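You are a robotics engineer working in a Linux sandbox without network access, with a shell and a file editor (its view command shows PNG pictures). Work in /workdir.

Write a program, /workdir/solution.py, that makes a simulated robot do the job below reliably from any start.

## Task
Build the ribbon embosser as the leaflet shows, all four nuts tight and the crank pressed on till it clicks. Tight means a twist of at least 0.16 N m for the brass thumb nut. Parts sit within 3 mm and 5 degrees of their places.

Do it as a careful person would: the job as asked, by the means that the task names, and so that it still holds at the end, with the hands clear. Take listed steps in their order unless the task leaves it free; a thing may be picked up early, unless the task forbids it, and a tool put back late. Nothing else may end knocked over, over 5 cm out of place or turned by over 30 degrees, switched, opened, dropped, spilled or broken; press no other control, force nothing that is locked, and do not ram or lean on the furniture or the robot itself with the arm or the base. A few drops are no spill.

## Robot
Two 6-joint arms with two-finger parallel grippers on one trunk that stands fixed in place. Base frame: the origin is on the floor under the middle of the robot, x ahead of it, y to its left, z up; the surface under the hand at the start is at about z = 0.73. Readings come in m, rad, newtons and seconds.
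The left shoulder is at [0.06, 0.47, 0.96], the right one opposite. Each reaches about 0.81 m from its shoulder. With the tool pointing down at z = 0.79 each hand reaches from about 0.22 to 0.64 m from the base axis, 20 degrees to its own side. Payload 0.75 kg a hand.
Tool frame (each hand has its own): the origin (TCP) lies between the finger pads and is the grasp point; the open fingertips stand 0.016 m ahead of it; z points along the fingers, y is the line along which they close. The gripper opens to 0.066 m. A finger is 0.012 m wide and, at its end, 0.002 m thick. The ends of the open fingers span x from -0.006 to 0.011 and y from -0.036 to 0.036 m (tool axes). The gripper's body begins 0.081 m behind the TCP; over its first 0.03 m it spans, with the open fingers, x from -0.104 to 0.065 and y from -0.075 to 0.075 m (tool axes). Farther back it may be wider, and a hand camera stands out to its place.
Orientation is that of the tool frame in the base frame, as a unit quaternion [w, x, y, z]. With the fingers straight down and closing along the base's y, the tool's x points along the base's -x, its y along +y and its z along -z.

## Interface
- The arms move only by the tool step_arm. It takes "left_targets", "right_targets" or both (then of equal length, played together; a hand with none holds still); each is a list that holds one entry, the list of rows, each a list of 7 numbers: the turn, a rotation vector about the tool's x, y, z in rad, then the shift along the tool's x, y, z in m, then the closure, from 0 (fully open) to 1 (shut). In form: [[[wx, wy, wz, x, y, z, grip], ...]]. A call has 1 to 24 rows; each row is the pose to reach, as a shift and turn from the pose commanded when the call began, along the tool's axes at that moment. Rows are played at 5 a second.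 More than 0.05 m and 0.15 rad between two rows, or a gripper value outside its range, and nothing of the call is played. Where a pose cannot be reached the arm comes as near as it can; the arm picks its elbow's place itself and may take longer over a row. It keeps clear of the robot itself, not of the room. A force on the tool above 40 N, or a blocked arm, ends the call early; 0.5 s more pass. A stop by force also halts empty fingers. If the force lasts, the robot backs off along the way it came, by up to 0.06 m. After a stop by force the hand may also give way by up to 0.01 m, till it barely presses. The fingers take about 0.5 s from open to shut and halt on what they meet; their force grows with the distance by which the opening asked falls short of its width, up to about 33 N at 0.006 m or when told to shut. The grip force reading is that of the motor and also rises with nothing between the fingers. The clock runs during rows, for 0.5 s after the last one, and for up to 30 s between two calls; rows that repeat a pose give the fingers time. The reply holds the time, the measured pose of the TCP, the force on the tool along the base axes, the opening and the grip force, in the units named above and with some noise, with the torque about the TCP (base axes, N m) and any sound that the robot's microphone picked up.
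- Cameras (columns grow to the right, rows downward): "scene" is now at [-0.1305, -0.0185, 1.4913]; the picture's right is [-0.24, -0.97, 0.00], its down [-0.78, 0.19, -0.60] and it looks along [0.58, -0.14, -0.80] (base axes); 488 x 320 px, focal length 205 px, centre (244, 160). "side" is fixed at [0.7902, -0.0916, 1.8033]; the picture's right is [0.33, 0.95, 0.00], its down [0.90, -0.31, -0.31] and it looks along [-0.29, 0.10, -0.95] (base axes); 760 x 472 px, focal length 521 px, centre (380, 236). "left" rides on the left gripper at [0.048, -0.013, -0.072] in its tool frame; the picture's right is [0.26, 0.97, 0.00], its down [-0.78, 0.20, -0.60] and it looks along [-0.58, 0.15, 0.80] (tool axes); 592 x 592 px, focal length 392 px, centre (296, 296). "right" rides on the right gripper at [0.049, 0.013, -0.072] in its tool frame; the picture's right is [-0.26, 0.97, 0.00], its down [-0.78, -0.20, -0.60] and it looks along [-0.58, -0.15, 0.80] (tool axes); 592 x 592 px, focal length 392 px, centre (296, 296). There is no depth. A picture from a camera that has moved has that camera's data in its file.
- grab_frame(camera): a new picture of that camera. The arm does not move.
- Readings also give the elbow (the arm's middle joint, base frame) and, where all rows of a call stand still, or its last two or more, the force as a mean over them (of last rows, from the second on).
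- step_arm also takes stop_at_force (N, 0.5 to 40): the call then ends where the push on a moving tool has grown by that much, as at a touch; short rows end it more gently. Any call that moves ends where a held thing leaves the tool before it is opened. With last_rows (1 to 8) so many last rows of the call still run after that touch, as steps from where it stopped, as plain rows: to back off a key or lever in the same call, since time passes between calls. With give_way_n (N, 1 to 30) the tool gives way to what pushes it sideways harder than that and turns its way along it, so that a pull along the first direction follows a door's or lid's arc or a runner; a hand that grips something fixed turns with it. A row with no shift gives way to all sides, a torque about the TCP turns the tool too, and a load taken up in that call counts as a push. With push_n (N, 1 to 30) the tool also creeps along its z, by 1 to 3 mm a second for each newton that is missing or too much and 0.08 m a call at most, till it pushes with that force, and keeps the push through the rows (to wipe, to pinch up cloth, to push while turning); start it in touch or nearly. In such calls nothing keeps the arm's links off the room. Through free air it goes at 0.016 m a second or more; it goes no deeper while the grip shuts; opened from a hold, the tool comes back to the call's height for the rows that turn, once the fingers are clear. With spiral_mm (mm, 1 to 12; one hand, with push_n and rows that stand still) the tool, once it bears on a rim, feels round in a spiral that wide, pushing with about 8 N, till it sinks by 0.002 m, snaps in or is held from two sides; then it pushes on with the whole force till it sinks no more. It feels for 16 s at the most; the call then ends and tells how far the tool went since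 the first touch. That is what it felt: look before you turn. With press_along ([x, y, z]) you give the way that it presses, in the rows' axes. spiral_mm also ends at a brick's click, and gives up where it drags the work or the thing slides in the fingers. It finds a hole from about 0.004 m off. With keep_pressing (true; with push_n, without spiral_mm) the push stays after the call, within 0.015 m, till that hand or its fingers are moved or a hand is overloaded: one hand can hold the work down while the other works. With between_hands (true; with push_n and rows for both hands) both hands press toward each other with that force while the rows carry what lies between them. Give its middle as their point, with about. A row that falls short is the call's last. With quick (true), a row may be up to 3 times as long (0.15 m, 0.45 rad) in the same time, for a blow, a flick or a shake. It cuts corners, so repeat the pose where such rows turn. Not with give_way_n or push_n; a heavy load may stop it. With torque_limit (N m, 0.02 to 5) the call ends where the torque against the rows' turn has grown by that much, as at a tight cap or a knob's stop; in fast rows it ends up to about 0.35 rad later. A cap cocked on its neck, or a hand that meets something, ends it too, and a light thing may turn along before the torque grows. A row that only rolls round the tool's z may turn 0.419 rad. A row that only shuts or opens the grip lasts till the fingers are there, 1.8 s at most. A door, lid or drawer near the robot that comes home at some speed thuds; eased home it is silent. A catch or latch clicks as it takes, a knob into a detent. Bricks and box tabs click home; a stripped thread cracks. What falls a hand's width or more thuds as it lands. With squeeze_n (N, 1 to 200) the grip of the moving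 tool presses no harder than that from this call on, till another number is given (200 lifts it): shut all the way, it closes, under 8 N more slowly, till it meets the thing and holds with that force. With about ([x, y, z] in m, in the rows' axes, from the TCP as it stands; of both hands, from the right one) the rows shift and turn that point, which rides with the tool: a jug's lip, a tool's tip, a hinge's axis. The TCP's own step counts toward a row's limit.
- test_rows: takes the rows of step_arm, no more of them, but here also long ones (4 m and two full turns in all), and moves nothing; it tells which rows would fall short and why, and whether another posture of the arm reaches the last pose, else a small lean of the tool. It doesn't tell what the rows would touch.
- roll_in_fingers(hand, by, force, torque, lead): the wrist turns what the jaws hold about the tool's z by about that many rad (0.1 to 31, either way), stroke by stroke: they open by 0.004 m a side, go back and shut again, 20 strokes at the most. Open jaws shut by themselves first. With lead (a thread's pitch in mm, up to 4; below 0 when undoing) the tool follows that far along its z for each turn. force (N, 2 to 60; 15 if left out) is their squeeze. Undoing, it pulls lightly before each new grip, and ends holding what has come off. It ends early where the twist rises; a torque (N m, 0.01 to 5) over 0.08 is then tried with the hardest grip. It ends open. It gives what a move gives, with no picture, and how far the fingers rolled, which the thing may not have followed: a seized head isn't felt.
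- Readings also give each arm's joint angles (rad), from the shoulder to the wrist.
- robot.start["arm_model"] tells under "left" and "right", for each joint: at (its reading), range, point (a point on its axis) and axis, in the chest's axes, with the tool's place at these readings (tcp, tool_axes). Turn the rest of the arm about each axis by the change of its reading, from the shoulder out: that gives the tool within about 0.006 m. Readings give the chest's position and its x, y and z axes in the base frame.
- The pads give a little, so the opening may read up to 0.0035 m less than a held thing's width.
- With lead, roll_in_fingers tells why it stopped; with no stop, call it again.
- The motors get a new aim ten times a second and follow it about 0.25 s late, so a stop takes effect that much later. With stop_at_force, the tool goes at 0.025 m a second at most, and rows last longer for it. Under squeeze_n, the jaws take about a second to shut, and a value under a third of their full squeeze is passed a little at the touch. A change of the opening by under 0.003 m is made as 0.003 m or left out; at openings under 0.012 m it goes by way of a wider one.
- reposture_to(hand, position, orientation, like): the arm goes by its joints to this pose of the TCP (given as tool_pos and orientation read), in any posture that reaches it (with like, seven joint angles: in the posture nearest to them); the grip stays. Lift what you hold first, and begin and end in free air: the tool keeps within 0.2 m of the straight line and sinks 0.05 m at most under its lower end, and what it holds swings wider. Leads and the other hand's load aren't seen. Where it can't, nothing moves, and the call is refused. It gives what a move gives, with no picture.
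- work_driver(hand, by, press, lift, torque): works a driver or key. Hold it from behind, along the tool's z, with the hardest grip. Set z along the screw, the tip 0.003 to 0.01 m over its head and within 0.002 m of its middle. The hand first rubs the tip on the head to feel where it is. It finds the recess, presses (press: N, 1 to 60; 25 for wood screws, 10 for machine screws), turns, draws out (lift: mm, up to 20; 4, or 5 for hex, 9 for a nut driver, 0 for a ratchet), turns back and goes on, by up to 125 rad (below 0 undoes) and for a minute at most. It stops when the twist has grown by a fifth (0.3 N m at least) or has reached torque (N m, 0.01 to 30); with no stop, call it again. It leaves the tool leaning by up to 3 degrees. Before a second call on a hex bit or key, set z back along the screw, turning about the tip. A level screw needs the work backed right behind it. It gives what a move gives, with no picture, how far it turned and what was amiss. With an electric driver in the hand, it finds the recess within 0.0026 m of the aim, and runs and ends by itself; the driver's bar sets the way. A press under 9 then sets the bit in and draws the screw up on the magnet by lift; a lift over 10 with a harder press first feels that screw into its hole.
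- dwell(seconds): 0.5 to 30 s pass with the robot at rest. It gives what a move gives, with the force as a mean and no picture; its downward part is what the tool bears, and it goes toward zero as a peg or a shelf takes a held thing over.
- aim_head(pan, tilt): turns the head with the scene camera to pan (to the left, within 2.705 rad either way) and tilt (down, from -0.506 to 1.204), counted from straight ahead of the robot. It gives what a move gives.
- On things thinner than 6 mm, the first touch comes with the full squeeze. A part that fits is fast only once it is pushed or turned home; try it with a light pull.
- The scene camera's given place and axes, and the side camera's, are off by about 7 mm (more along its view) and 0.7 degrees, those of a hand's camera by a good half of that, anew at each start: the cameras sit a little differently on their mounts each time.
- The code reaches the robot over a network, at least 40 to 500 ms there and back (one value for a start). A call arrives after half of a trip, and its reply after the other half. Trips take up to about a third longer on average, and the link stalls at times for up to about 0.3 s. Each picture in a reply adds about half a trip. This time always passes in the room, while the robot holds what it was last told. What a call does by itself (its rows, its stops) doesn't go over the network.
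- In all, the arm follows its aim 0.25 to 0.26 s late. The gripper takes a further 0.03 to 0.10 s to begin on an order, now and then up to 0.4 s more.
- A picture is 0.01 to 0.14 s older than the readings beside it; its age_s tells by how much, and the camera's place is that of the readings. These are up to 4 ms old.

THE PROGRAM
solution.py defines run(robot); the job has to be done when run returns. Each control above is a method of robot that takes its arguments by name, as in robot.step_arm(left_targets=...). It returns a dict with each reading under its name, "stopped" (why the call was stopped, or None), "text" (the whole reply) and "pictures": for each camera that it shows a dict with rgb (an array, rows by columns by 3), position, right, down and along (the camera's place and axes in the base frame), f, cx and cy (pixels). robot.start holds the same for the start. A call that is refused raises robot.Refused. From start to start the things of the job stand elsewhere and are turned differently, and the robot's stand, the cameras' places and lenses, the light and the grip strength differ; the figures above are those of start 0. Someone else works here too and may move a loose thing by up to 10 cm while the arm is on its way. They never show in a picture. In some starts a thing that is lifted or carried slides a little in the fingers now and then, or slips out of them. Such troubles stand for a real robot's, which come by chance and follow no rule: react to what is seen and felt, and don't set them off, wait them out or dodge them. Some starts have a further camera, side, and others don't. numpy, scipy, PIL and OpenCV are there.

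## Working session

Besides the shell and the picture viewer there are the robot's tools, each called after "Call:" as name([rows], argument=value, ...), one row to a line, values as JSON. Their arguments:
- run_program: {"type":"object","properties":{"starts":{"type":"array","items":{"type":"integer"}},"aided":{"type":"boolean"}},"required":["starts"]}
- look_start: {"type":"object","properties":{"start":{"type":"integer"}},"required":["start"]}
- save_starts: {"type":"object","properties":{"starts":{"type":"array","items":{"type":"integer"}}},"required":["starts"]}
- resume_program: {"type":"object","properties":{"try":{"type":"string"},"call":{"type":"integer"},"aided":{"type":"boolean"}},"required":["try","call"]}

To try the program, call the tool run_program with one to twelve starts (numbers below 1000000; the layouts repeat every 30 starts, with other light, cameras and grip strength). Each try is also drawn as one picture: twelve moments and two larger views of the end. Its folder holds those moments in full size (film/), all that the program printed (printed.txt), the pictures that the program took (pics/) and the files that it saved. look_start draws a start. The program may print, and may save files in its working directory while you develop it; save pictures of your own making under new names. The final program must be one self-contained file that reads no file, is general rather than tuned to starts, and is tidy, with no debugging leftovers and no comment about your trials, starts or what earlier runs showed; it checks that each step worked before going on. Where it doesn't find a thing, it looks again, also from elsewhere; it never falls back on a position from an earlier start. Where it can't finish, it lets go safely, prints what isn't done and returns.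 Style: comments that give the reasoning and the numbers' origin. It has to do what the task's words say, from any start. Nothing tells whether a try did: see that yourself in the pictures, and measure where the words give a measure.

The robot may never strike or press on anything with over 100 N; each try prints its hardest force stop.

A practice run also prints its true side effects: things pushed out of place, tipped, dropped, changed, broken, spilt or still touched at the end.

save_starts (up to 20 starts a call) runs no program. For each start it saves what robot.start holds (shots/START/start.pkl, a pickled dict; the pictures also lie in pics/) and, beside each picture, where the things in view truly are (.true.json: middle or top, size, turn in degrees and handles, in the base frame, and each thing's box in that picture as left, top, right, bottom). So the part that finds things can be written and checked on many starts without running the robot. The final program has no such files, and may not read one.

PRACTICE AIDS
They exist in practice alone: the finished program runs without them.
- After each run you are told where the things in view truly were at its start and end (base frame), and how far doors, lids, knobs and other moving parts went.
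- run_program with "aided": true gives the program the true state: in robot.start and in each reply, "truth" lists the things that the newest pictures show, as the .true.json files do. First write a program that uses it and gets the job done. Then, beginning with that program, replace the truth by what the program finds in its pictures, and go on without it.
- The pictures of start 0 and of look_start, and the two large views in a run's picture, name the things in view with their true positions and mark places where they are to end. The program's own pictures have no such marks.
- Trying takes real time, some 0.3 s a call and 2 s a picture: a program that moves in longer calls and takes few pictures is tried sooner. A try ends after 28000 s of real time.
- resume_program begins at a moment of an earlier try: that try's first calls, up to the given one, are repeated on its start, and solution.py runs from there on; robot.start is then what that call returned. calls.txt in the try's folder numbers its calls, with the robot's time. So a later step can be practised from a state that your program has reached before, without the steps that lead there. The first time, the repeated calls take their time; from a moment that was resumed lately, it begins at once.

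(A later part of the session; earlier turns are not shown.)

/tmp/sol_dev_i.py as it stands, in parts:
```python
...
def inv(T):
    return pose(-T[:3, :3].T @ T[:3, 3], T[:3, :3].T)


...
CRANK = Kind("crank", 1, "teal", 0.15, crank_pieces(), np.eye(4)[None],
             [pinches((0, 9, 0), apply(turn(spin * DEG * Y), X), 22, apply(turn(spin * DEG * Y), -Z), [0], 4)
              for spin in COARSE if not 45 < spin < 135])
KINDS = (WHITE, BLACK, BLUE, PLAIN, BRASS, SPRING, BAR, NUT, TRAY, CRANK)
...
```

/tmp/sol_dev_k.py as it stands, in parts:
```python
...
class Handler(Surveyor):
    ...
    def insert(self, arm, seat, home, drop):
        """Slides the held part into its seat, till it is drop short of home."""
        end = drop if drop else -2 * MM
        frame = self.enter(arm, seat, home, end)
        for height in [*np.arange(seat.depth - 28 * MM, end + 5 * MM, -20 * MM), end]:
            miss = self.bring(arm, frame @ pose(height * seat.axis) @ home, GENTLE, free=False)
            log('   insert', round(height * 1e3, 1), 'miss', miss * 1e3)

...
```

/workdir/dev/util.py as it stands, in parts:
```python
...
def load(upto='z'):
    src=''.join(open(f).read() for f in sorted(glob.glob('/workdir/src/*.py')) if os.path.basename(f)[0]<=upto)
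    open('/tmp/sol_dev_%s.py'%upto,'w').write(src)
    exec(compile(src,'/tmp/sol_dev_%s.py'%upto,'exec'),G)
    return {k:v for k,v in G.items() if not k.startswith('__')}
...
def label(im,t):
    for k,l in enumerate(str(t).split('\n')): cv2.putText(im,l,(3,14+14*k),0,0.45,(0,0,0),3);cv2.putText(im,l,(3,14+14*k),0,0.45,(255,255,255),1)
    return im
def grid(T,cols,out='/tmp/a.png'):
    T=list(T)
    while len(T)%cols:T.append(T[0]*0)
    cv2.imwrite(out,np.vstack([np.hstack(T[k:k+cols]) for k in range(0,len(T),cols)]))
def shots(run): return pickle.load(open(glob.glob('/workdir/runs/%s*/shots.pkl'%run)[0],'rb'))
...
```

```bash
cd /workdir; cat dev/hooks.py dev/tail_b.py dev/tail_c.py dev/tail_x.py dev/util.py dev/smoke.py dev/lg.sh
```

```text
# ---- development hooks
import pickle,time,sys
np.set_printoptions(precision=2,suppress=True,linewidth=200)
_LOG=open('log.txt','w');_B=[None]
def log(*a): print('%d'%CALLS[0],*a,file=_LOG,flush=True)
CALLS=[0]
class Counting:
    def __init__(s,r): s.r=r;s.start=r.start;s.Refused=r.Refused;s.last=r.start;s.truth=r.start.get('truth')
    def __getattr__(s,n):
        f=getattr(s.r,n)
        def g(**k):
            r=f(**k);CALLS[0]+=1
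            if 'clock' in r and 'left_tool_pos' in r: s.last=r
            if r.get('truth'): s.truth=r['truth']
            t=r.get('text','')
            extra=[l for l in t.split('\n') if l and 'joints allow a turn' not in l and not l.startswith(('clock','left_','right_','chest','head','picture'))]
            if (extra or r.get('stopped')) and n!='grab_frame': log('  TEXT',n,r.get('stopped'),extra)
            return r
        return g
def snapshot(b):
    K={id(v):k for k,v in globals().items() if isinstance(v,Kind)}
    return dict(frame=b.frame,things=[dict(t.__dict__,kind=K[id(t.kind)]) for t in b.things],
        arms=[{k:(v if k!='held' or v is None else (b.things.index(v[0]),v[1])) for k,v in a.__dict__.items() if k not in('robot','reply','last_view')} for a in b.arms],
        sightings=[(b.arms.index(s[0]),)+s[1:] for s in b.sightings],extra={k:v for k,v in b.__dict__.items() if k not in('frame','things','arms','sightings','robot')})
def restore(b,d):
    b.frame=d['frame'];b.things=[];b.__dict__.update(d['extra'])
    for t in d['things']:
        k=globals()[t['kind']];n=Thing(k,None);n.__dict__.update(t,kind=k,setbacks=n.setbacks);b.things.append(n)
    for a,s in zip(b.arms,d['arms']):
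        a.__dict__.update(s)
        if a.held: a.held=(b.things[a.held[0]],a.held[1])
    b.sightings=[(b.arms[s[0]],)+s[1:] for s in d['sightings']]
_look=Arm.look
def look(s):
    v=_look(s);b=_B[0]
    pickle.dump(dict(pic=dict(rgb=cv2.imencode('.png',v.rgb.astype(np.uint8))[1],f=v.f,cx=v.centre[0]+.5,cy=v.centre[1]+.5,position=v.given[:3,3],right=v.given[:3,0],down=v.given[:3,1],along=v.given[:3,2]),call=CALLS[0],side=s.side,camera=v.camera,given=v.given,q=v.q,width=s.width,tool=s.pose,truth=s.robot.truth,state=snapshot(b)),open('view%04d.pkl'%CALLS[0],'wb'))
    return v
Arm.look=look
_find=find
def find(view,solid,guess,prior,*a,**k):
    f=_find(view,solid,guess,prior,*a,**k);e=f.pose@inv(guess)
    log('  find %s score %.2f n %d shift %s turn %s'%(sys._getframe(1).f_code.co_name,f.score,f.count,(f.pose[:3,3]-guess[:3,3])*1e3,to_twist(e)[:3]/DEG));return f
_grip=Arm.grip
def grip(s,o,**k):
    _grip(s,o,**k)
    if o==0: log('  grip width %.1f force %.1f'%(s.width*1e3,s.reply[s.side+'_finger_force']),'miss',s.pose[:3,:3].T@s.miss()*1e3,'lean %.0f'%(np.arccos(-s.pose[2,2])/DEG))
Arm.grip=grip
def tr(b,name):
    return [(t['centre'],t['yaw'],t['tilt']) for t in b.robot.truth if name in t['name']]
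def wrench(a): return np.r_[a.reply[a.side+'_contact_force']],np.r_[a.reply[a.side+'_wrist_torque']]
_play=Arm.play;_DUMP=open('plays.pkl','wb')
def play(s,c,**k):
    r=_play(s,c,**k)
    pickle.dump(dict(call=CALLS[0],side=s.side,command=s.command,aim=s.aim,q=s.q,push=s.push,wrench=np.r_[wrench(s)],width=s.width,held=s.held is not None,ok=r),_DUMP);_DUMP.flush()
    return r
Arm.play=play

KT={'white lower bearing':WHITE,'black middle bearing':BLACK,'blue upper bearing':BLUE,'red buffer spring':SPRING,'bridge bar':BAR,'feed table':TRAY,'black plain roller':PLAIN,'brass pattern roller':BRASS,'brass thumb nut':NUT}
def from_truth(b,tr):
    c=[t for t in tr if t['name']=='black plain roller']
    for t in tr:
        k=KT.get(t['name'])
        if k is None: continue
        c=np.array(t['centre']);yaw=t['yaw']*DEG+(np.pi/2 if k in(WHITE,BLACK,BLUE,TRAY,BAR) else 0)
        T=pose(c) if k is PLAIN else pose(c+[0,.011,0]) if k is BRASS else pose([c[0],c[1],t['foot_top_z'][0]])@turn(yaw*Z)
        n=Thing(k,T)
        if all(np.linalg.norm(o.middle-n.middle)>0.012 for o in b.things): b.things.append(n)
def save(b,name): pickle.dump(snapshot(b),open('state_%s_%d.pkl'%(name,CALLS[0]),'wb'));log('SAVED',name,CALLS[0])
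def begin(robot,cls):
    c=Counting(robot)
    if 'left' in robot.start.get('pictures',{}) and 'right' in robot.start['pictures'] and robot.start.get('clock',9)<1:
        b=_B[0]=cls(c);return b,False
    c.start=pickle.load(open('/workdir/shots/24/start.pkl','rb'));b=_B[0]=cls(c)
    f=open('/workdir/dev/resume.txt').read().strip()
    restore(b,pickle.load(open(f,'rb')));CALLS[0]=int(f.split('_')[-1][:-4]);return b,True
def run(robot):
    b,resumed=begin(robot,Handler)
    if not resumed:
        from_truth(b,robot.start['truth']);things=b.things;b.things=[]
        b.get_ready();b.things=things
        log('frame',to_twist(b.frame)*[57.3,57.3,57.3,1e3,1e3,1e3])
        for a in b.arms: log(a.errors*np.r_[[57.3]*9,[1e3]*3])
    try:
        for k,seat in enumerate(SEATS[:12]):
            if any(t.seat is not None and np.linalg.norm(apply(t.seat,t.kind.middle)-apply(seat.pose,seat.kind.middle))<0.004 for t in b.things): continue
            save(b,'s%d'%k);b.fit_part(seat)
        save(b,'s12')
    except Trouble as e: print('TROUBLE',e);log('TROUBLE',e)
def run(robot):
    import resource
    b,resumed=begin(robot,Handler)
    b.get_ready()
    for a in b.arms:
        need=np.where(CELLS[:,1]*a.sign>-0.01,1.0,1e-6)
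        for k in range(7):
            v=b.overlook(a,need)
            if v is None: break
            log('SURVEY',round(need.sum(),1),int((need>0.5).sum()))
    log('cpu',time.process_time(),'MB',resource.getrusage(0).ru_maxrss/1e3)
import glob,pickle,sys,os,json,time
G={}
def load(upto='z'):
    src=''.join(open(f).read() for f in sorted(glob.glob('/workdir/src/*.py')) if os.path.basename(f)[0]<=upto)
    open('/tmp/sol_dev_%s.py'%upto,'w').write(src)
    exec(compile(src,'/tmp/sol_dev_%s.py'%upto,'exec'),G)
    return {k:v for k,v in G.items() if not k.startswith('__')}
import numpy as np, cv2
np.set_printoptions(precision=2,suppress=True,linewidth=170)
def overlay(view,items,sc=2,crop=None,size=None,gamma=0.7,others=(),flip=False):
    """items: (solid,T); crop 'auto' centres on the first"""
    im=(255*(view.rgb[...,::-1]/255.)**gamma).astype(np.uint8)
    x0=y0=0
    if crop is not None:
        if isinstance(crop,str):
            uv=view.pixel(G['apply'](items[0][1],items[0][0].corners));c=(uv.min(0)+uv.max(0))/2;h=int(min(300,max(uv.max(0)-uv.min(0))*0.65+6))
            c=np.clip(c,0,591);crop=(int(c[0])-h,int(c[1])-h,int(c[0])+h,int(c[1])+h)
        x0,y0,x1,y1=crop
        im=cv2.copyMakeBorder(im,400,400,400,400,cv2.BORDER_CONSTANT)[y0+400:y1+400,x0+400:x1+400]
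    if size: sc=size/im.shape[0]
    im=cv2.resize(im,(size,size) if size else None,fx=sc,fy=sc,interpolation=cv2.INTER_CUBIC)
    cols=[(0,255,255),(255,0,255),(0,255,0),(255,255,0),(0,0,255)]
    for k,(s,T) in enumerate(items):
        p,_=view.edges(s,T,others,pitch=max(1.5,6/sc))
        if len(p):
            for u in view.pixel(G['apply'](T,p)):
                cv2.circle(im,(int(((u[0]-x0+.5)*sc-.5)*8),int(((u[1]-y0+.5)*sc-.5)*8)),6,cols[k%5],-1,cv2.LINE_AA,3)
    return np.ascontiguousarray(im[::-1,::-1]) if flip else im
def label(im,t):
    for k,l in enumerate(str(t).split('\n')): cv2.putText(im,l,(3,14+14*k),0,0.45,(0,0,0),3);cv2.putText(im,l,(3,14+14*k),0,0.45,(255,255,255),1)
    return im
def grid(T,cols,out='/tmp/a.png'):
    T=list(T)
    while len(T)%cols:T.append(T[0]*0)
    cv2.imwrite(out,np.vstack([np.hstack(T[k:k+cols]) for k in range(0,len(T),cols)]))
def shots(run): return pickle.load(open(glob.glob('/workdir/runs/%s*/shots.pkl'%run)[0],'rb'))
def loadview(run,call):
    """View + state dumped by hooks at that call"""
    import glob
    from PIL import Image
    d=glob.glob('/workdir/runs/%s*'%run)[0] if not run.startswith('/') else run
    v=pickle.load(open('%s/view%04d.pkl'%(d,call),'rb'))
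    if 'pic' in v: pic=dict(v['pic'],rgb=cv2.imdecode(v['pic']['rgb'],1))
    else:
        best=None
        for f in glob.glob('%s/pics/*_%s.json'%(d,v['side'])):
            if 'true' in f: continue
            k=int(os.path.basename(f).split('_')[0])
            if True:
                j=json.load(open(f));e=np.linalg.norm(np.array(j['position'])-v['given'][:3,3])+1e-6*abs(k-call)
                if best is None or e<best[0]: best=e,f,j
        pic=dict(best[2],rgb=np.array(Image.open(best[1][:-4]+'png').convert('RGB')))
    view=G['View'](pic);view.camera=v['camera'];view.q=v['q'];view.hand=(G['fingers'](v['width']),v['tool'])
    view.free=1.0-cv2.dilate(view.cover(*view.hand),np.ones((7,7))).astype(np.float32)
    st=v['state'];view.d=v;view.frame=st['frame']
    view.things=[dict(t,kind=G[t['kind']]) for t in st['things']]
    a=st['arms'][v['side']=='right'];view.arm=a
    view.held=None if not a['held'] else (view.things[a['held'][0]]['kind'],v['tool']@a['held'][1])
    return view
def built(view):
    return G['Solid'].joined([(G['FRAME'],np.eye(4))]+[(t['kind'].solid,t['seat']) for t in view.things if t['seat'] is not None])
# runs solution.py's run() up to the first robot call
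import runpy,os,sys,traceback
os.makedirs('/tmp/smoke',exist_ok=True);os.chdir('/tmp/smoke')
class Done(BaseException): pass
class R:
    start={};Refused=KeyError
    def __getattr__(s,n):
        def f(**k): raise Done(n)
        return f
try: runpy.run_path('/workdir/solution.py')['run'](R())
except Done as e: print('smoke ok',e)
#!/bin/sh
# dev/lg.sh RUN [grep -v pattern]
sed 's/shift/s/; s/turn/t/; s/score/sc/; s/  */ /g; s/find //; s/<genexpr>/frame/' /workdir/runs/$1*/log.txt | grep -Ev "${2:-zzzz}" | cut -c1-${3:-120}
```

```bash
cd /workdir; ls runs; ls runs/005_start24/pics | head -30; cat start0/pics/000_side.true.json 2>/dev/null | head -c 1500; ls start0/pics; cat dev/t_far2.py; cat dev/t_plan.py
```

```text
002_start1
004_start0
005_start24
006_start24
007_start24
008_start24
009_start24
009_start34
009_start64
009_start94
010_start24
010_start33
011_start24
011_start64
012_start24
013_start0
013_start22
013_start27
014_start24
015_start24
016_start24
017_start24
018_start24
019_start24
020_start24
021_start24
022_start24
023_start103
023_start137
023_start170
023_start206
023_start238
023_start249
023_start35
023_start66
000_left.json
000_left.png
000_right.json
000_right.png
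000_scene.json
000_scene.png
000_side.json
000_side.png
005_right.json
005_right.png
007_right.json
007_right.png
010_right.json
010_right.png
012_right.json
012_right.png
015_right.json
015_right.png
017_right.json
017_right.png
022_left.json
022_left.png
025_left.json
025_left.png
027_left.json
027_left.png
029_left.json
029_left.png
032_left.json
032_left.png
000_left.json
000_left.png
000_right.json
000_right.png
000_scene.json
000_scene.png
000_side.json
000_side.png
from t_plan import *
b=mkbench(0,np.random.default_rng(0));arm=b.arms[1];F=b.frame
one=FINGERS[0].points[::2]
def pts(op): o=one+op/2*Y;return np.r_[o,o*[1,-1,1]]
P=np.r_[pts(0.016)]
def box(p,c,h): d=np.abs(p-c)-h;return np.linalg.norm(np.maximum(d,0),axis=-1)+np.minimum(d.max(-1),0)
def sdf(p):
    p=p*1e3;p=np.concatenate([p[...,:1],np.abs(p[...,1:2]),p[...,2:]],-1)
    r=np.hypot(p[...,0]-24,p[...,1]-62)-12.5;z=np.abs(p[...,2]-125)-6.5
    nut=np.hypot(np.maximum(r,0),np.maximum(z,0))+np.minimum(np.maximum(r,z),0)
    return np.min([box(p,[0,62,54],[32,8,54]),box(p,[0,62,113.2],[33,9,5.4]),nut,box(p,[0,0,5],[65.3,81.6,5.7]),p[...,2]+.6,box(p,[46,0,12],[16,20,12])],0)
rows=[]
for pitch,x,angle,bey,drop,tx,ty in itertools.product(np.arange(15,46,3)*DEG,(21,23),np.arange(-30,31,2.),(5,),(4,9),(0,4),(0,3)):
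    ahead, closing = np.array([0, np.cos(pitch), -np.sin(pitch)]), np.array([0, np.sin(pitch), np.cos(pitch)])
    beyond = min(5.5 / np.sin(pitch + TAPER) - 4.9 * abs(np.sin(angle * DEG)), bey)
    width = np.array([0, 4.6, 11]) @ closing
    for k,(g,w,_) in enumerate(pinches(np.array([x, -31.4, 48.4]) - width / 2 * closing + beyond * ahead, closing, width, ahead, [angle])):
        T=pose(np.array([46.1,0,10.7+drop])*MM)@turn(np.array([tx,ty,0])*DEG)@g
        rows.append((pitch/DEG,x,angle,bey,drop,tx,ty,k,T))
T=np.array([r[-1] for r in rows]);A=np.array([r[:-1] for r in rows]);q=arm.joints(F@T)
ok=(q[:,2]>0.3)&(q[:,1]<1.27)&(q[:,4]>.15);T,A,q=T[ok],A[ok],q[ok]
room=np.array([sdf(apply(t,P)).min() for t in T]);body=np.array([sdf(apply(t,BODY_POINTS)).min() for t in T])
for name,sel in (('any',np.ones(len(A),bool)),('no tilt',(A[:,5]==0)&(A[:,6]==0)),('no tilt, drop4',(A[:,5]==0)&(A[:,6]==0)&(A[:,4]==4))):
  for m in (2.5,1,0):
    ok=sel&(room>m)&(body>3);print(name,'margin',m)
    for k in [k for k in np.argsort(q[:,1]) if ok[k]][:2]: print('  ',A[k],q[k],room[k].round(1),body[k].round(1))
print(b.robot.start['arm_model']['right']['range'])
import sys;sys.path.insert(0,'/workdir/dev')
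from util import *
globals().update(load('i'))
K={'white lower bearing':WHITE,'black middle bearing':BLACK,'blue upper bearing':BLUE,'red buffer spring':SPRING,'bridge bar':BAR,'feed table':TRAY,'black plain roller':PLAIN,'brass pattern roller':BRASS,'brass thumb nut':NUT,'embosser crank':CRANK}
class R: pass
def mkbench(n,rng):
    r=R();r.start=pickle.load(open('/workdir/shots/%d/start.pkl'%n,'rb'))
    b=Bench(r);tr=json.load(open('/workdir/shots/%d/pics/000_scene.true.json'%n))
    tr=tr['things'] if isinstance(tr,dict) else tr
    c=[t for t in tr if t['name']=='black plain roller'][0]['centre']
    b.frame=pose([c[0]+.006,c[1]-.212,.7396])
    for t in tr:
        k=K.get(t['name'])
        if k is None: continue
        c=np.array(t['centre']);yaw=t['yaw']*DEG+(np.pi/2 if k in(WHITE,BLACK,BLUE,TRAY,BAR) else 0)
        if k is PLAIN:T=pose(c)
        elif k is BRASS:T=pose(c+[0,.011,0])
        else:
            rest=min(k.rests,key=lambda T:abs(np.arccos(np.clip(T[2,2],-1,1))/DEG-t['tilt'])+rng.random()*3)
            T=pose([c[0],c[1],max(.73,t['foot_top_z'][0]+.001) if t['tilt']>5 else t['foot_top_z'][0]])@turn(yaw*Z)@rest
            if T[2,3]<.76 and 5<t['tilt']<40: T=pose([0,0,.004])@T
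        b.things.append(Thing(k,T))
    return b
def seat(x,y,z): return pose(np.array([x,y,z])*MM)
STEPS=[(WHITE,[seat(0,j*62,24.9) for j in(1,-1)],107.8,(0,10,20)),(PLAIN,[seat(0,0,38.5)],113,(0,3)),(BLACK,[seat(0,j*62,38.8) for j in(1,-1)],107.8,(0,8,16)),
 (BRASS,[seat(0,0,72.4)],113,(0,3)),(BLUE,[seat(0,j*62,72.8) for j in(1,-1)],107.8,(0,5,10,16)),(SPRING,[seat(0,j*62,86.5) for j in(1,-1)],107.8,(0,4,8)),
 (BAR,[seat(0,j*62,107.8) for j in(1,-1)],131.1,(0,6)),(NUT,[seat(i*24,j*62,118.2) for i in(1,-1) for j in(1,-1)],131.1,(0,)),(TRAY,[seat(i*46.1,0,10.7) for i in(1,-1)],24.1,(0,4))]
if __name__=='__main__':
  for k in K.values(): print(k.name,k.grips.shape[:2],len(k.rests),end='; ')
  print()
  for n in map(int,sys.argv[1:]):
    b=mkbench(n,np.random.default_rng(n));out=[];t0=time.time()
    for kind,seats,entry,drops in STEPS:
        for S in seats:
            cand=[t for t in b.things if t.kind is kind and t.seat is None]
            if not cand: b.things.append(Thing(kind,None));b.things[-1].seat=S;continue
            res=[]
            for t in cand:
                rel=b.relief([t]);goals=[Station(pose(d*MM*Z)@b.frame@S,((entry+10-d)*MM-S[2,3])*Z,d/25) for d in drops]
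                c,m=plan(b.arms,rel,t,goals)
                if c>STOPOVER_COST+1: c,m=plan(b.arms,rel,t,goals,stopovers(b.frame,rel,t))
                res.append((c,m,t,goals))
            c,m,t,goals=min(res,key=lambda r:r[0]);t.seat=S
            if m is None: out.append('%s:FAIL'%kind.name.split()[-1][:3]);continue
            tool=t.pose@kind.grips[m[1],m[2]]
            out.append('%s%.1f%s%d%s'%(kind.name[:3],c,m[0].side[0].upper(),np.arccos(-tool[2,2])/DEG,'*' if m[3] not in goals else 'd%d'%drops[goals.index(m[3])] if goals.index(m[3]) else ''))
    print(n,(b.frame[:2,3]*1e3).round(),'%.0fs'%(time.time()-t0),' '.join(out),flush=True)
```

View /workdir/start0/pics/000_side.png

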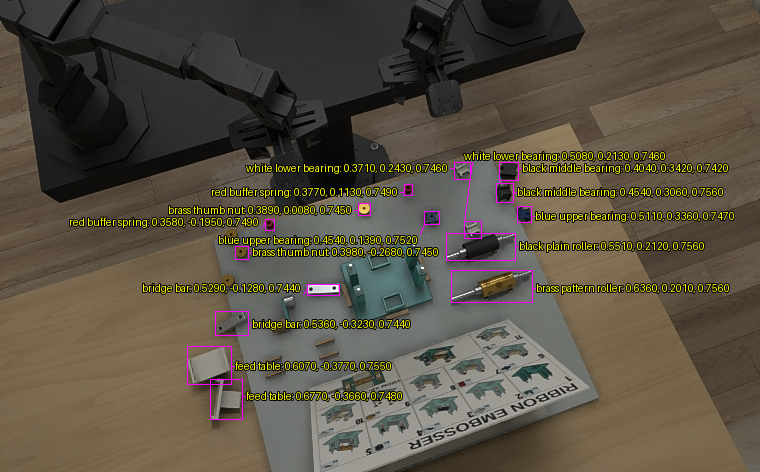

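```bash
cd /workdir; python3 - <<'E'
import cv2,numpy as np,glob
fs=sorted(glob.glob('runs/005_start24/pics/0[0-9][0-9]_*.png'))
fs=[f for f in fs if '000_' not in f]
print(fs)
T=[cv2.resize(cv2.imread(f),(400,400)) for f in fs]
while len(T)%4:T.append(T[0]*0)
cv2.imwrite('/tmp/a.png',np.vstack([np.hstack(T[k:k+4]) for k in range(0,len(T),4)]))
E
```

```text
['runs/005_start24/pics/005_right.png', 'runs/005_start24/pics/007_right.png', 'runs/005_start24/pics/010_right.png', 'runs/005_start24/pics/012_right.png', 'runs/005_start24/pics/015_right.png', 'runs/005_start24/pics/017_right.png', 'runs/005_start24/pics/022_left.png', 'runs/005_start24/pics/025_left.png', 'runs/005_start24/pics/027_left.png', 'runs/005_start24/pics/029_left.png', 'runs/005_start24/pics/032_left.png', 'runs/005_start24/pics/034_left.png']
```

View /tmp/a.png

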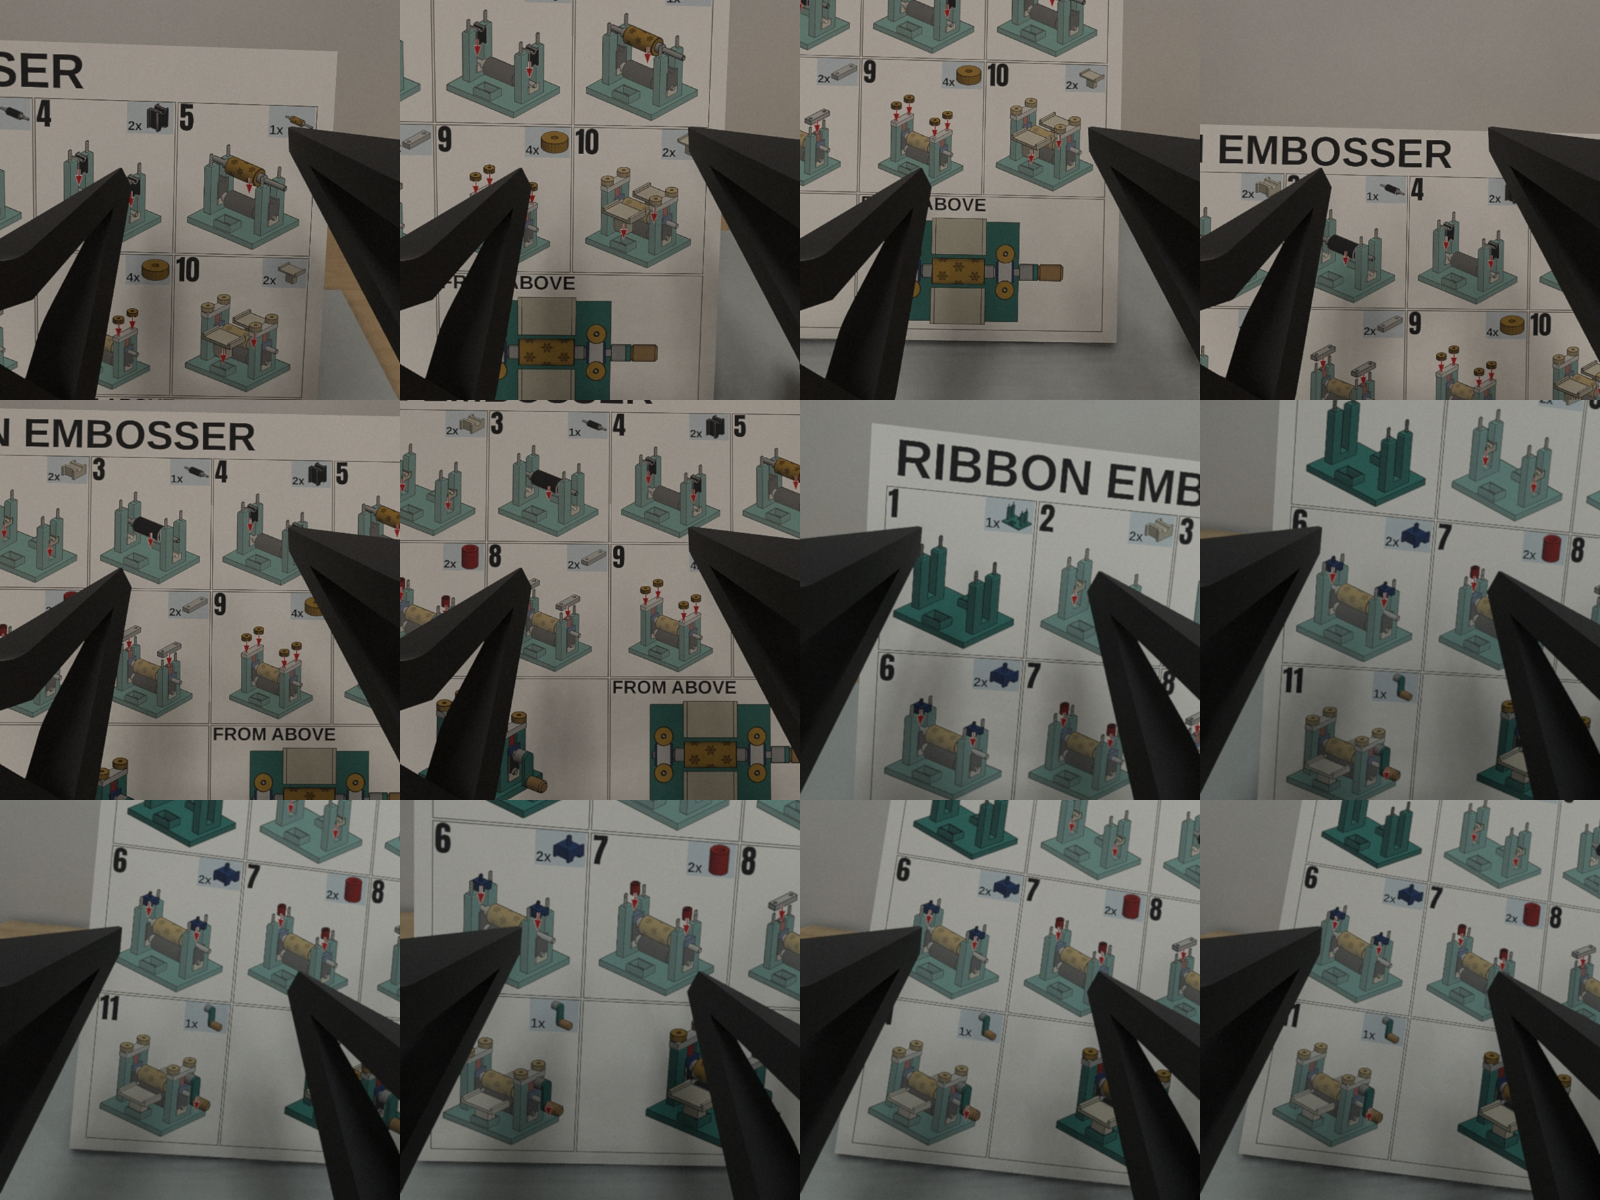

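```bash
cd /workdir; export OMP_NUM_THREADS=1; python3 - <<'E'
import sys;sys.path.insert(0,'dev')
from util import *
S=shots('007')
T=[]
for k,s in enumerate(S):
    im=(255*(np.array(s['rgb'])[...,::-1]/255.)**.7).astype(np.uint8)
    T.append(label(cv2.resize(im,(200,200)),k))
grid(T,8)
E
```

```text
(no output)
```

View /tmp/a.png

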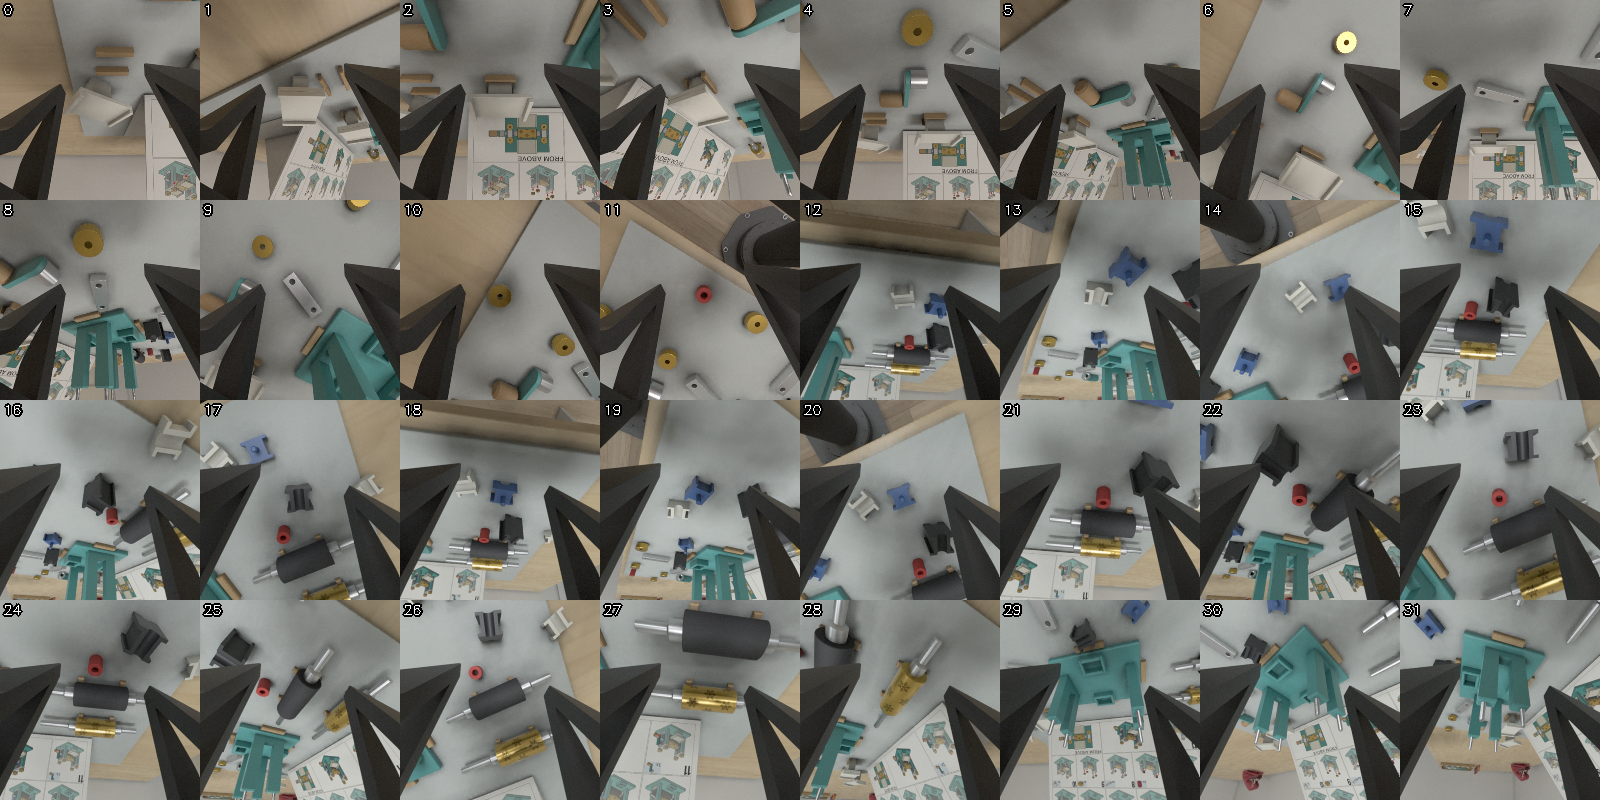

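```bash
cd /workdir; export OMP_NUM_THREADS=1; ls runs/022_start24 | grep -v view | head -20; grep -h TEXT runs/*/log.txt | sed 's/^[0-9]* *//' | cut -c1-260 | sed 's/[0-9.]\+/#/g' | sort | uniq -c | sort -rn | head -12; grep -h 'home?' runs/0{14,20,21}*/log.txt | cut -c1-100; cat runs/022_start24/printed.txt | tail -5; dev/lg.sh 022 "zzz" 170 | tail -12
python3 - <<'E'
import sys;sys.path.insert(0,'dev')
from util import *
globals().update(load('j'))
for n in (103,249,35,66,137,170,206,238,0,22,27):
    F,th=pickle.load(open('dev/found%d.pkl'%n,'rb'))
    for k,T in th:
        if KINDS[k] is CRANK: U=inv(F)@T;print(n,(F[:2,3]*1e3).round(),U[:3,3]*1e3,'x',U[:3,0],'y',U[:3,1],'z',U[:3,2])
E
```

```text
calls.txt
film
film.png
log.txt
pics
plays.pkl
printed.txt
solution.py
    130 TEXT step_arm None ["left joints allow a turn about the tool's z of: [#, -#]"]
    128 TEXT step_arm None ["right joints allow a turn about the tool's z of: [#, -#]"]
      1 TEXT step_arm stopped in row # (right hand): the held thing left the tool; the commanded pose is now the measured one ['stopped in row # (right hand): the held thing left the tool; the commanded pose is now the measured one']
69    home? 0.6091825482787385 [-0.78  0.01  0.25] [ 0.82 -0.61 -0.13]
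111    home? 0.686952690168919 [-0.09 -0.01 -1.05] [-0.43 -1.14  0.23]
134    home? 0.8290683609744114 [ 0.1  -1.79  0.05] [ 0.01 -0.1  -0.33]
157    home? 0.9655398203664824 [-0.22  0.33  6.22] [ 1.37 -4.84 -0.  ]
180    home? 0.6972609906044663 [-0.46 -0.39  0.44] [-0.71 -0.13 -0.38]
202    home? 0.5907334739536201 [-1.71 -1.2   0.29] [ 0.81 -1.4   0.03]
221    home? 0.5773840069675864 [1.52 0.23 0.21] [0.47 1.14 0.69]
243    home? 0.642077481240289 [-0.04  0.1   0.26] [ 0.97 -0.59  0.83]
274    home? 0.7195183258948288 [-0.56 -0.68 -0.12] [ 0.84 -0.14  1.04]
304    home? 0.8180986857497496 [ 1.13 -0.65 -0.01] [ 1.32 -0.15  0.69]
327    home? 0.9143010076559337 [0.34 0.12 0.81] [-0.62 -0.51 -0.27]
349    home? 0.7415794567768165 [0.66 4.18 0.3 ] [-0.74  0.27 -0.37]
486 stroke 18 [-24.64 -59.56 134.62] w 0.0 [ 8.2 6.8 -3.1] [ 0.18 -0.13 -0.03] [([432.0, -112.0, 865.0], -170.0, 0)]
490 grip width 0.0 force 23.7 miss [0.96 0.6 2.2 ] lean 1
490 shut [-23.88 -60.34 136.81] w 0.0 [ 8.8 7.7 -3.1] [ 0.14 -0.1 -0.02] [([432.0, -112.0, 865.0], -170.0, 0)]
492 stroke 19 [-24.83 -60.54 135.52] w 0.0 [ 7.5 7.5 -3.3] [ 0.2 -0.16 -0.01] [([432.0, -112.0, 865.0], -170.0, 0)]
496 grip width 0.0 force 24.3 miss [-0.27 -0.05 0.97] lean 1
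496 shut [-23.84 -61.64 136.47] w 0.0 [ 6.7 6.2 -4.3] [ 0.24 -0.18 0.02] [([432.0, -112.0, 865.0], -170.0, 0)]
498 stroke 20 [-25.41 -60.73 135.84] w 0.0 [ 9. 8.9 -3.3] [-0.03 0.02 -0.01] [([432.0, -112.0, 865.0], -170.0, 0)]
502 grip width 0.0 force 24.1 miss [0.34 0.09 1.18] lean 1
502 shut [-24.03 -61.13 136.99] w 0.0 [ 8.5 8.2 -3. ] [ 0.1 -0.13 -0.04] [([432.0, -112.0, 865.0], -170.0, 0)]
504 stroke 21 [-24.57 -60.97 135.83] w 0.0 [12. 12. -1.5] [-0.18 0.05 0.02] [([432.0, -112.0, 865.0], -170.0, 0)]
506 end [-24.22 -60.92 136.08] w 32.9 [ 7.5 7.9 -2.7] [ 0.05 -0.13 0.01] [([432.0, -112.0, 865.0], -170.0, 0)]
506 {'name': 'brass thumb nut', 'centre': [0.432, -0.112, 0.865], 'size': [0.025, 0.025, 0.013], 'yaw': -170.0, 'tilt': 0, 'foot_top_z': [0.859, 0.872]}
103 [560. -46.] [ -25.28 -208.51    9.24] x [ 1. -0.  0.] y [ 0.  1. -0.] z [-0.  0.  1.]
249 [466. -44.] [ -24.71 -209.56    9.45] x [ 1. -0. -0.] y [ 0.    1.   -0.01] z [0.   0.01 1.  ]
35 [457.  -4.] [ -24.71 -208.22    8.7 ] x [ 1. -0. -0.] y [ 0.  1. -0.] z [0. 0. 1.]
66 [460.  -2.] [ -25.32 -208.93    9.61] x [ 1. -0.  0.] y [0.   1.   0.02] z [-0.   -0.02  1.  ]
137 [554.  -4.] [ -26.17 -209.36   11.45] x [ 1.   -0.01  0.  ] y [ 0.01  1.   -0.01] z [-0.    0.01  1.  ]
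170 [514. -47.] [ -25.54 -208.59    9.46] x [ 1. -0.  0.] y [ 0.    1.   -0.01] z [-0.    0.01  1.  ]
206 [457.  -4.] [ -25.14 -208.35    9.82] x [ 1. -0.  0.] y [ 0.  1. -0.] z [-0.  0.  1.]
238 [561. -98.] [ -24.99 -208.75    9.58] x [1.   0.   0.01] y [-0.    1.   -0.01] z [-0.01  0.01  1.  ]
0 [562.  -3.] [ -29.62 -207.75   10.96] x [ 1.   -0.01 -0.  ] y [ 0.01  1.   -0.  ] z [0. 0. 1.]
27 [ 557. -150.] [ -25.38 -208.87    9.47] x [ 1. -0.  0.] y [ 0.    1.   -0.01] z [-0.    0.01  1.  ]
```

```bash
cd /workdir/dev; export OMP_NUM_THREADS=1; sed -e 's/(21,23),np.arange(-30,31,2.),(5,),(4,9),(0,4),(0,3))/(22,),np.arange(-34,1,2.),(5,),(4,7),(-5,0,5,9),(0,4,7))/' -e "s/(('any',np.ones(len(A),bool)),.*):/[('tx%d ty%d'%(a,c),(A[:,5]==a)\&(A[:,6]==c)) for a in (-5,0,5,9) for c in (4,7)]:/" -e 's/for m in (2.5,1,0)/for m in (4,2)/' -e 's/\[:2\]: print/[:1]: print/' t_far2.py > t_far3.py; python3 t_far3.py
```

```text
tx-5 ty4 margin 4
   [ 18.  22. -14.   5.   4.  -5.   4.   0.] [ 0.45  1.26  0.7   1.37  0.81 -0.19] 4.2 6.4
tx-5 ty4 margin 2
   [ 18.  22. -16.   5.   4.  -5.   4.   0.] [ 0.46  1.23  0.77  1.42  0.76 -0.25] 2.2 3.7
tx-5 ty7 margin 4
   [ 18.  22. -16.   5.   7.  -5.   7.   0.] [ 0.45  1.25  0.71  1.35  0.79 -0.13] 4.7 3.6
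tx-5 ty7 margin 2
   [ 18.  22. -16.   5.   7.  -5.   7.   0.] [ 0.45  1.25  0.71  1.35  0.79 -0.13] 4.7 3.6
tx0 ty4 margin 4
   [ 27.  22. -14.   5.   4.   0.   4.   0.] [ 0.45  1.25  0.69  1.25  0.81 -0.11] 4.5 7.7
tx0 ty4 margin 2
   [ 27.  22. -16.   5.   4.   0.   4.   0.] [ 0.46  1.21  0.76  1.3   0.76 -0.17] 2.4 5.2
tx0 ty7 margin 4
   [ 24.  22. -18.   5.   7.   0.   7.   0.] [ 0.45  1.21  0.78  1.37  0.75 -0.17] 4.8 4.8
tx0 ty7 margin 2
   [ 21.  22. -20.   5.   7.   0.   7.   0.] [ 0.46  1.2   0.85  1.52  0.71 -0.3 ] 3.0 4.0
tx5 ty4 margin 4
   [ 21.  22. -18.   5.   7.   5.   4.   0.] [ 0.44  1.23  0.87  1.68  0.79 -0.47] 4.2 9.0
tx5 ty4 margin 2
   [ 36.  22. -16.   5.   7.   5.   4.   0.] [ 0.46  1.19  0.75  1.18  0.76 -0.08] 2.1 6.1
tx5 ty7 margin 4
   [ 33.  22. -18.   5.   7.   5.   7.   0.] [ 0.45  1.2   0.76  1.25  0.75 -0.09] 5.3 6.1
tx5 ty7 margin 2
   [ 33.  22. -20.   5.   7.   5.   7.   0.] [ 0.46  1.18  0.82  1.29  0.7  -0.14] 3.3 3.4
tx9 ty4 margin 4
   [ 24.  22. -20.   5.   7.   9.   4.   0.] [ 0.44  1.21  0.92  1.77  0.77 -0.56] 4.6 4.6
tx9 ty4 margin 2
   [ 42.  22. -16.   5.   7.   9.   4.   0.] [ 0.46  1.19  0.75  1.12  0.76 -0.04] 2.6 7.5
tx9 ty7 margin 4
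   [ 27.  22. -22.   5.   7.   9.   7.   0.] [ 0.45  1.19  0.92  1.68  0.72 -0.45] 4.6 10.5
tx9 ty7 margin 2
   [ 27.  22. -24.   5.   7.   9.   7.   0.] [ 0.46  1.17  0.97  1.74  0.68 -0.51] 2.3 8.8
[[-3.05433, 3.05433], [-1.81514, 1.22173], [0.0, 0.0], [0.03491, 3.10669], [-3.05433, 3.05433], [-1.8326, 2.19911], [-3.05433, 3.05433]]
```

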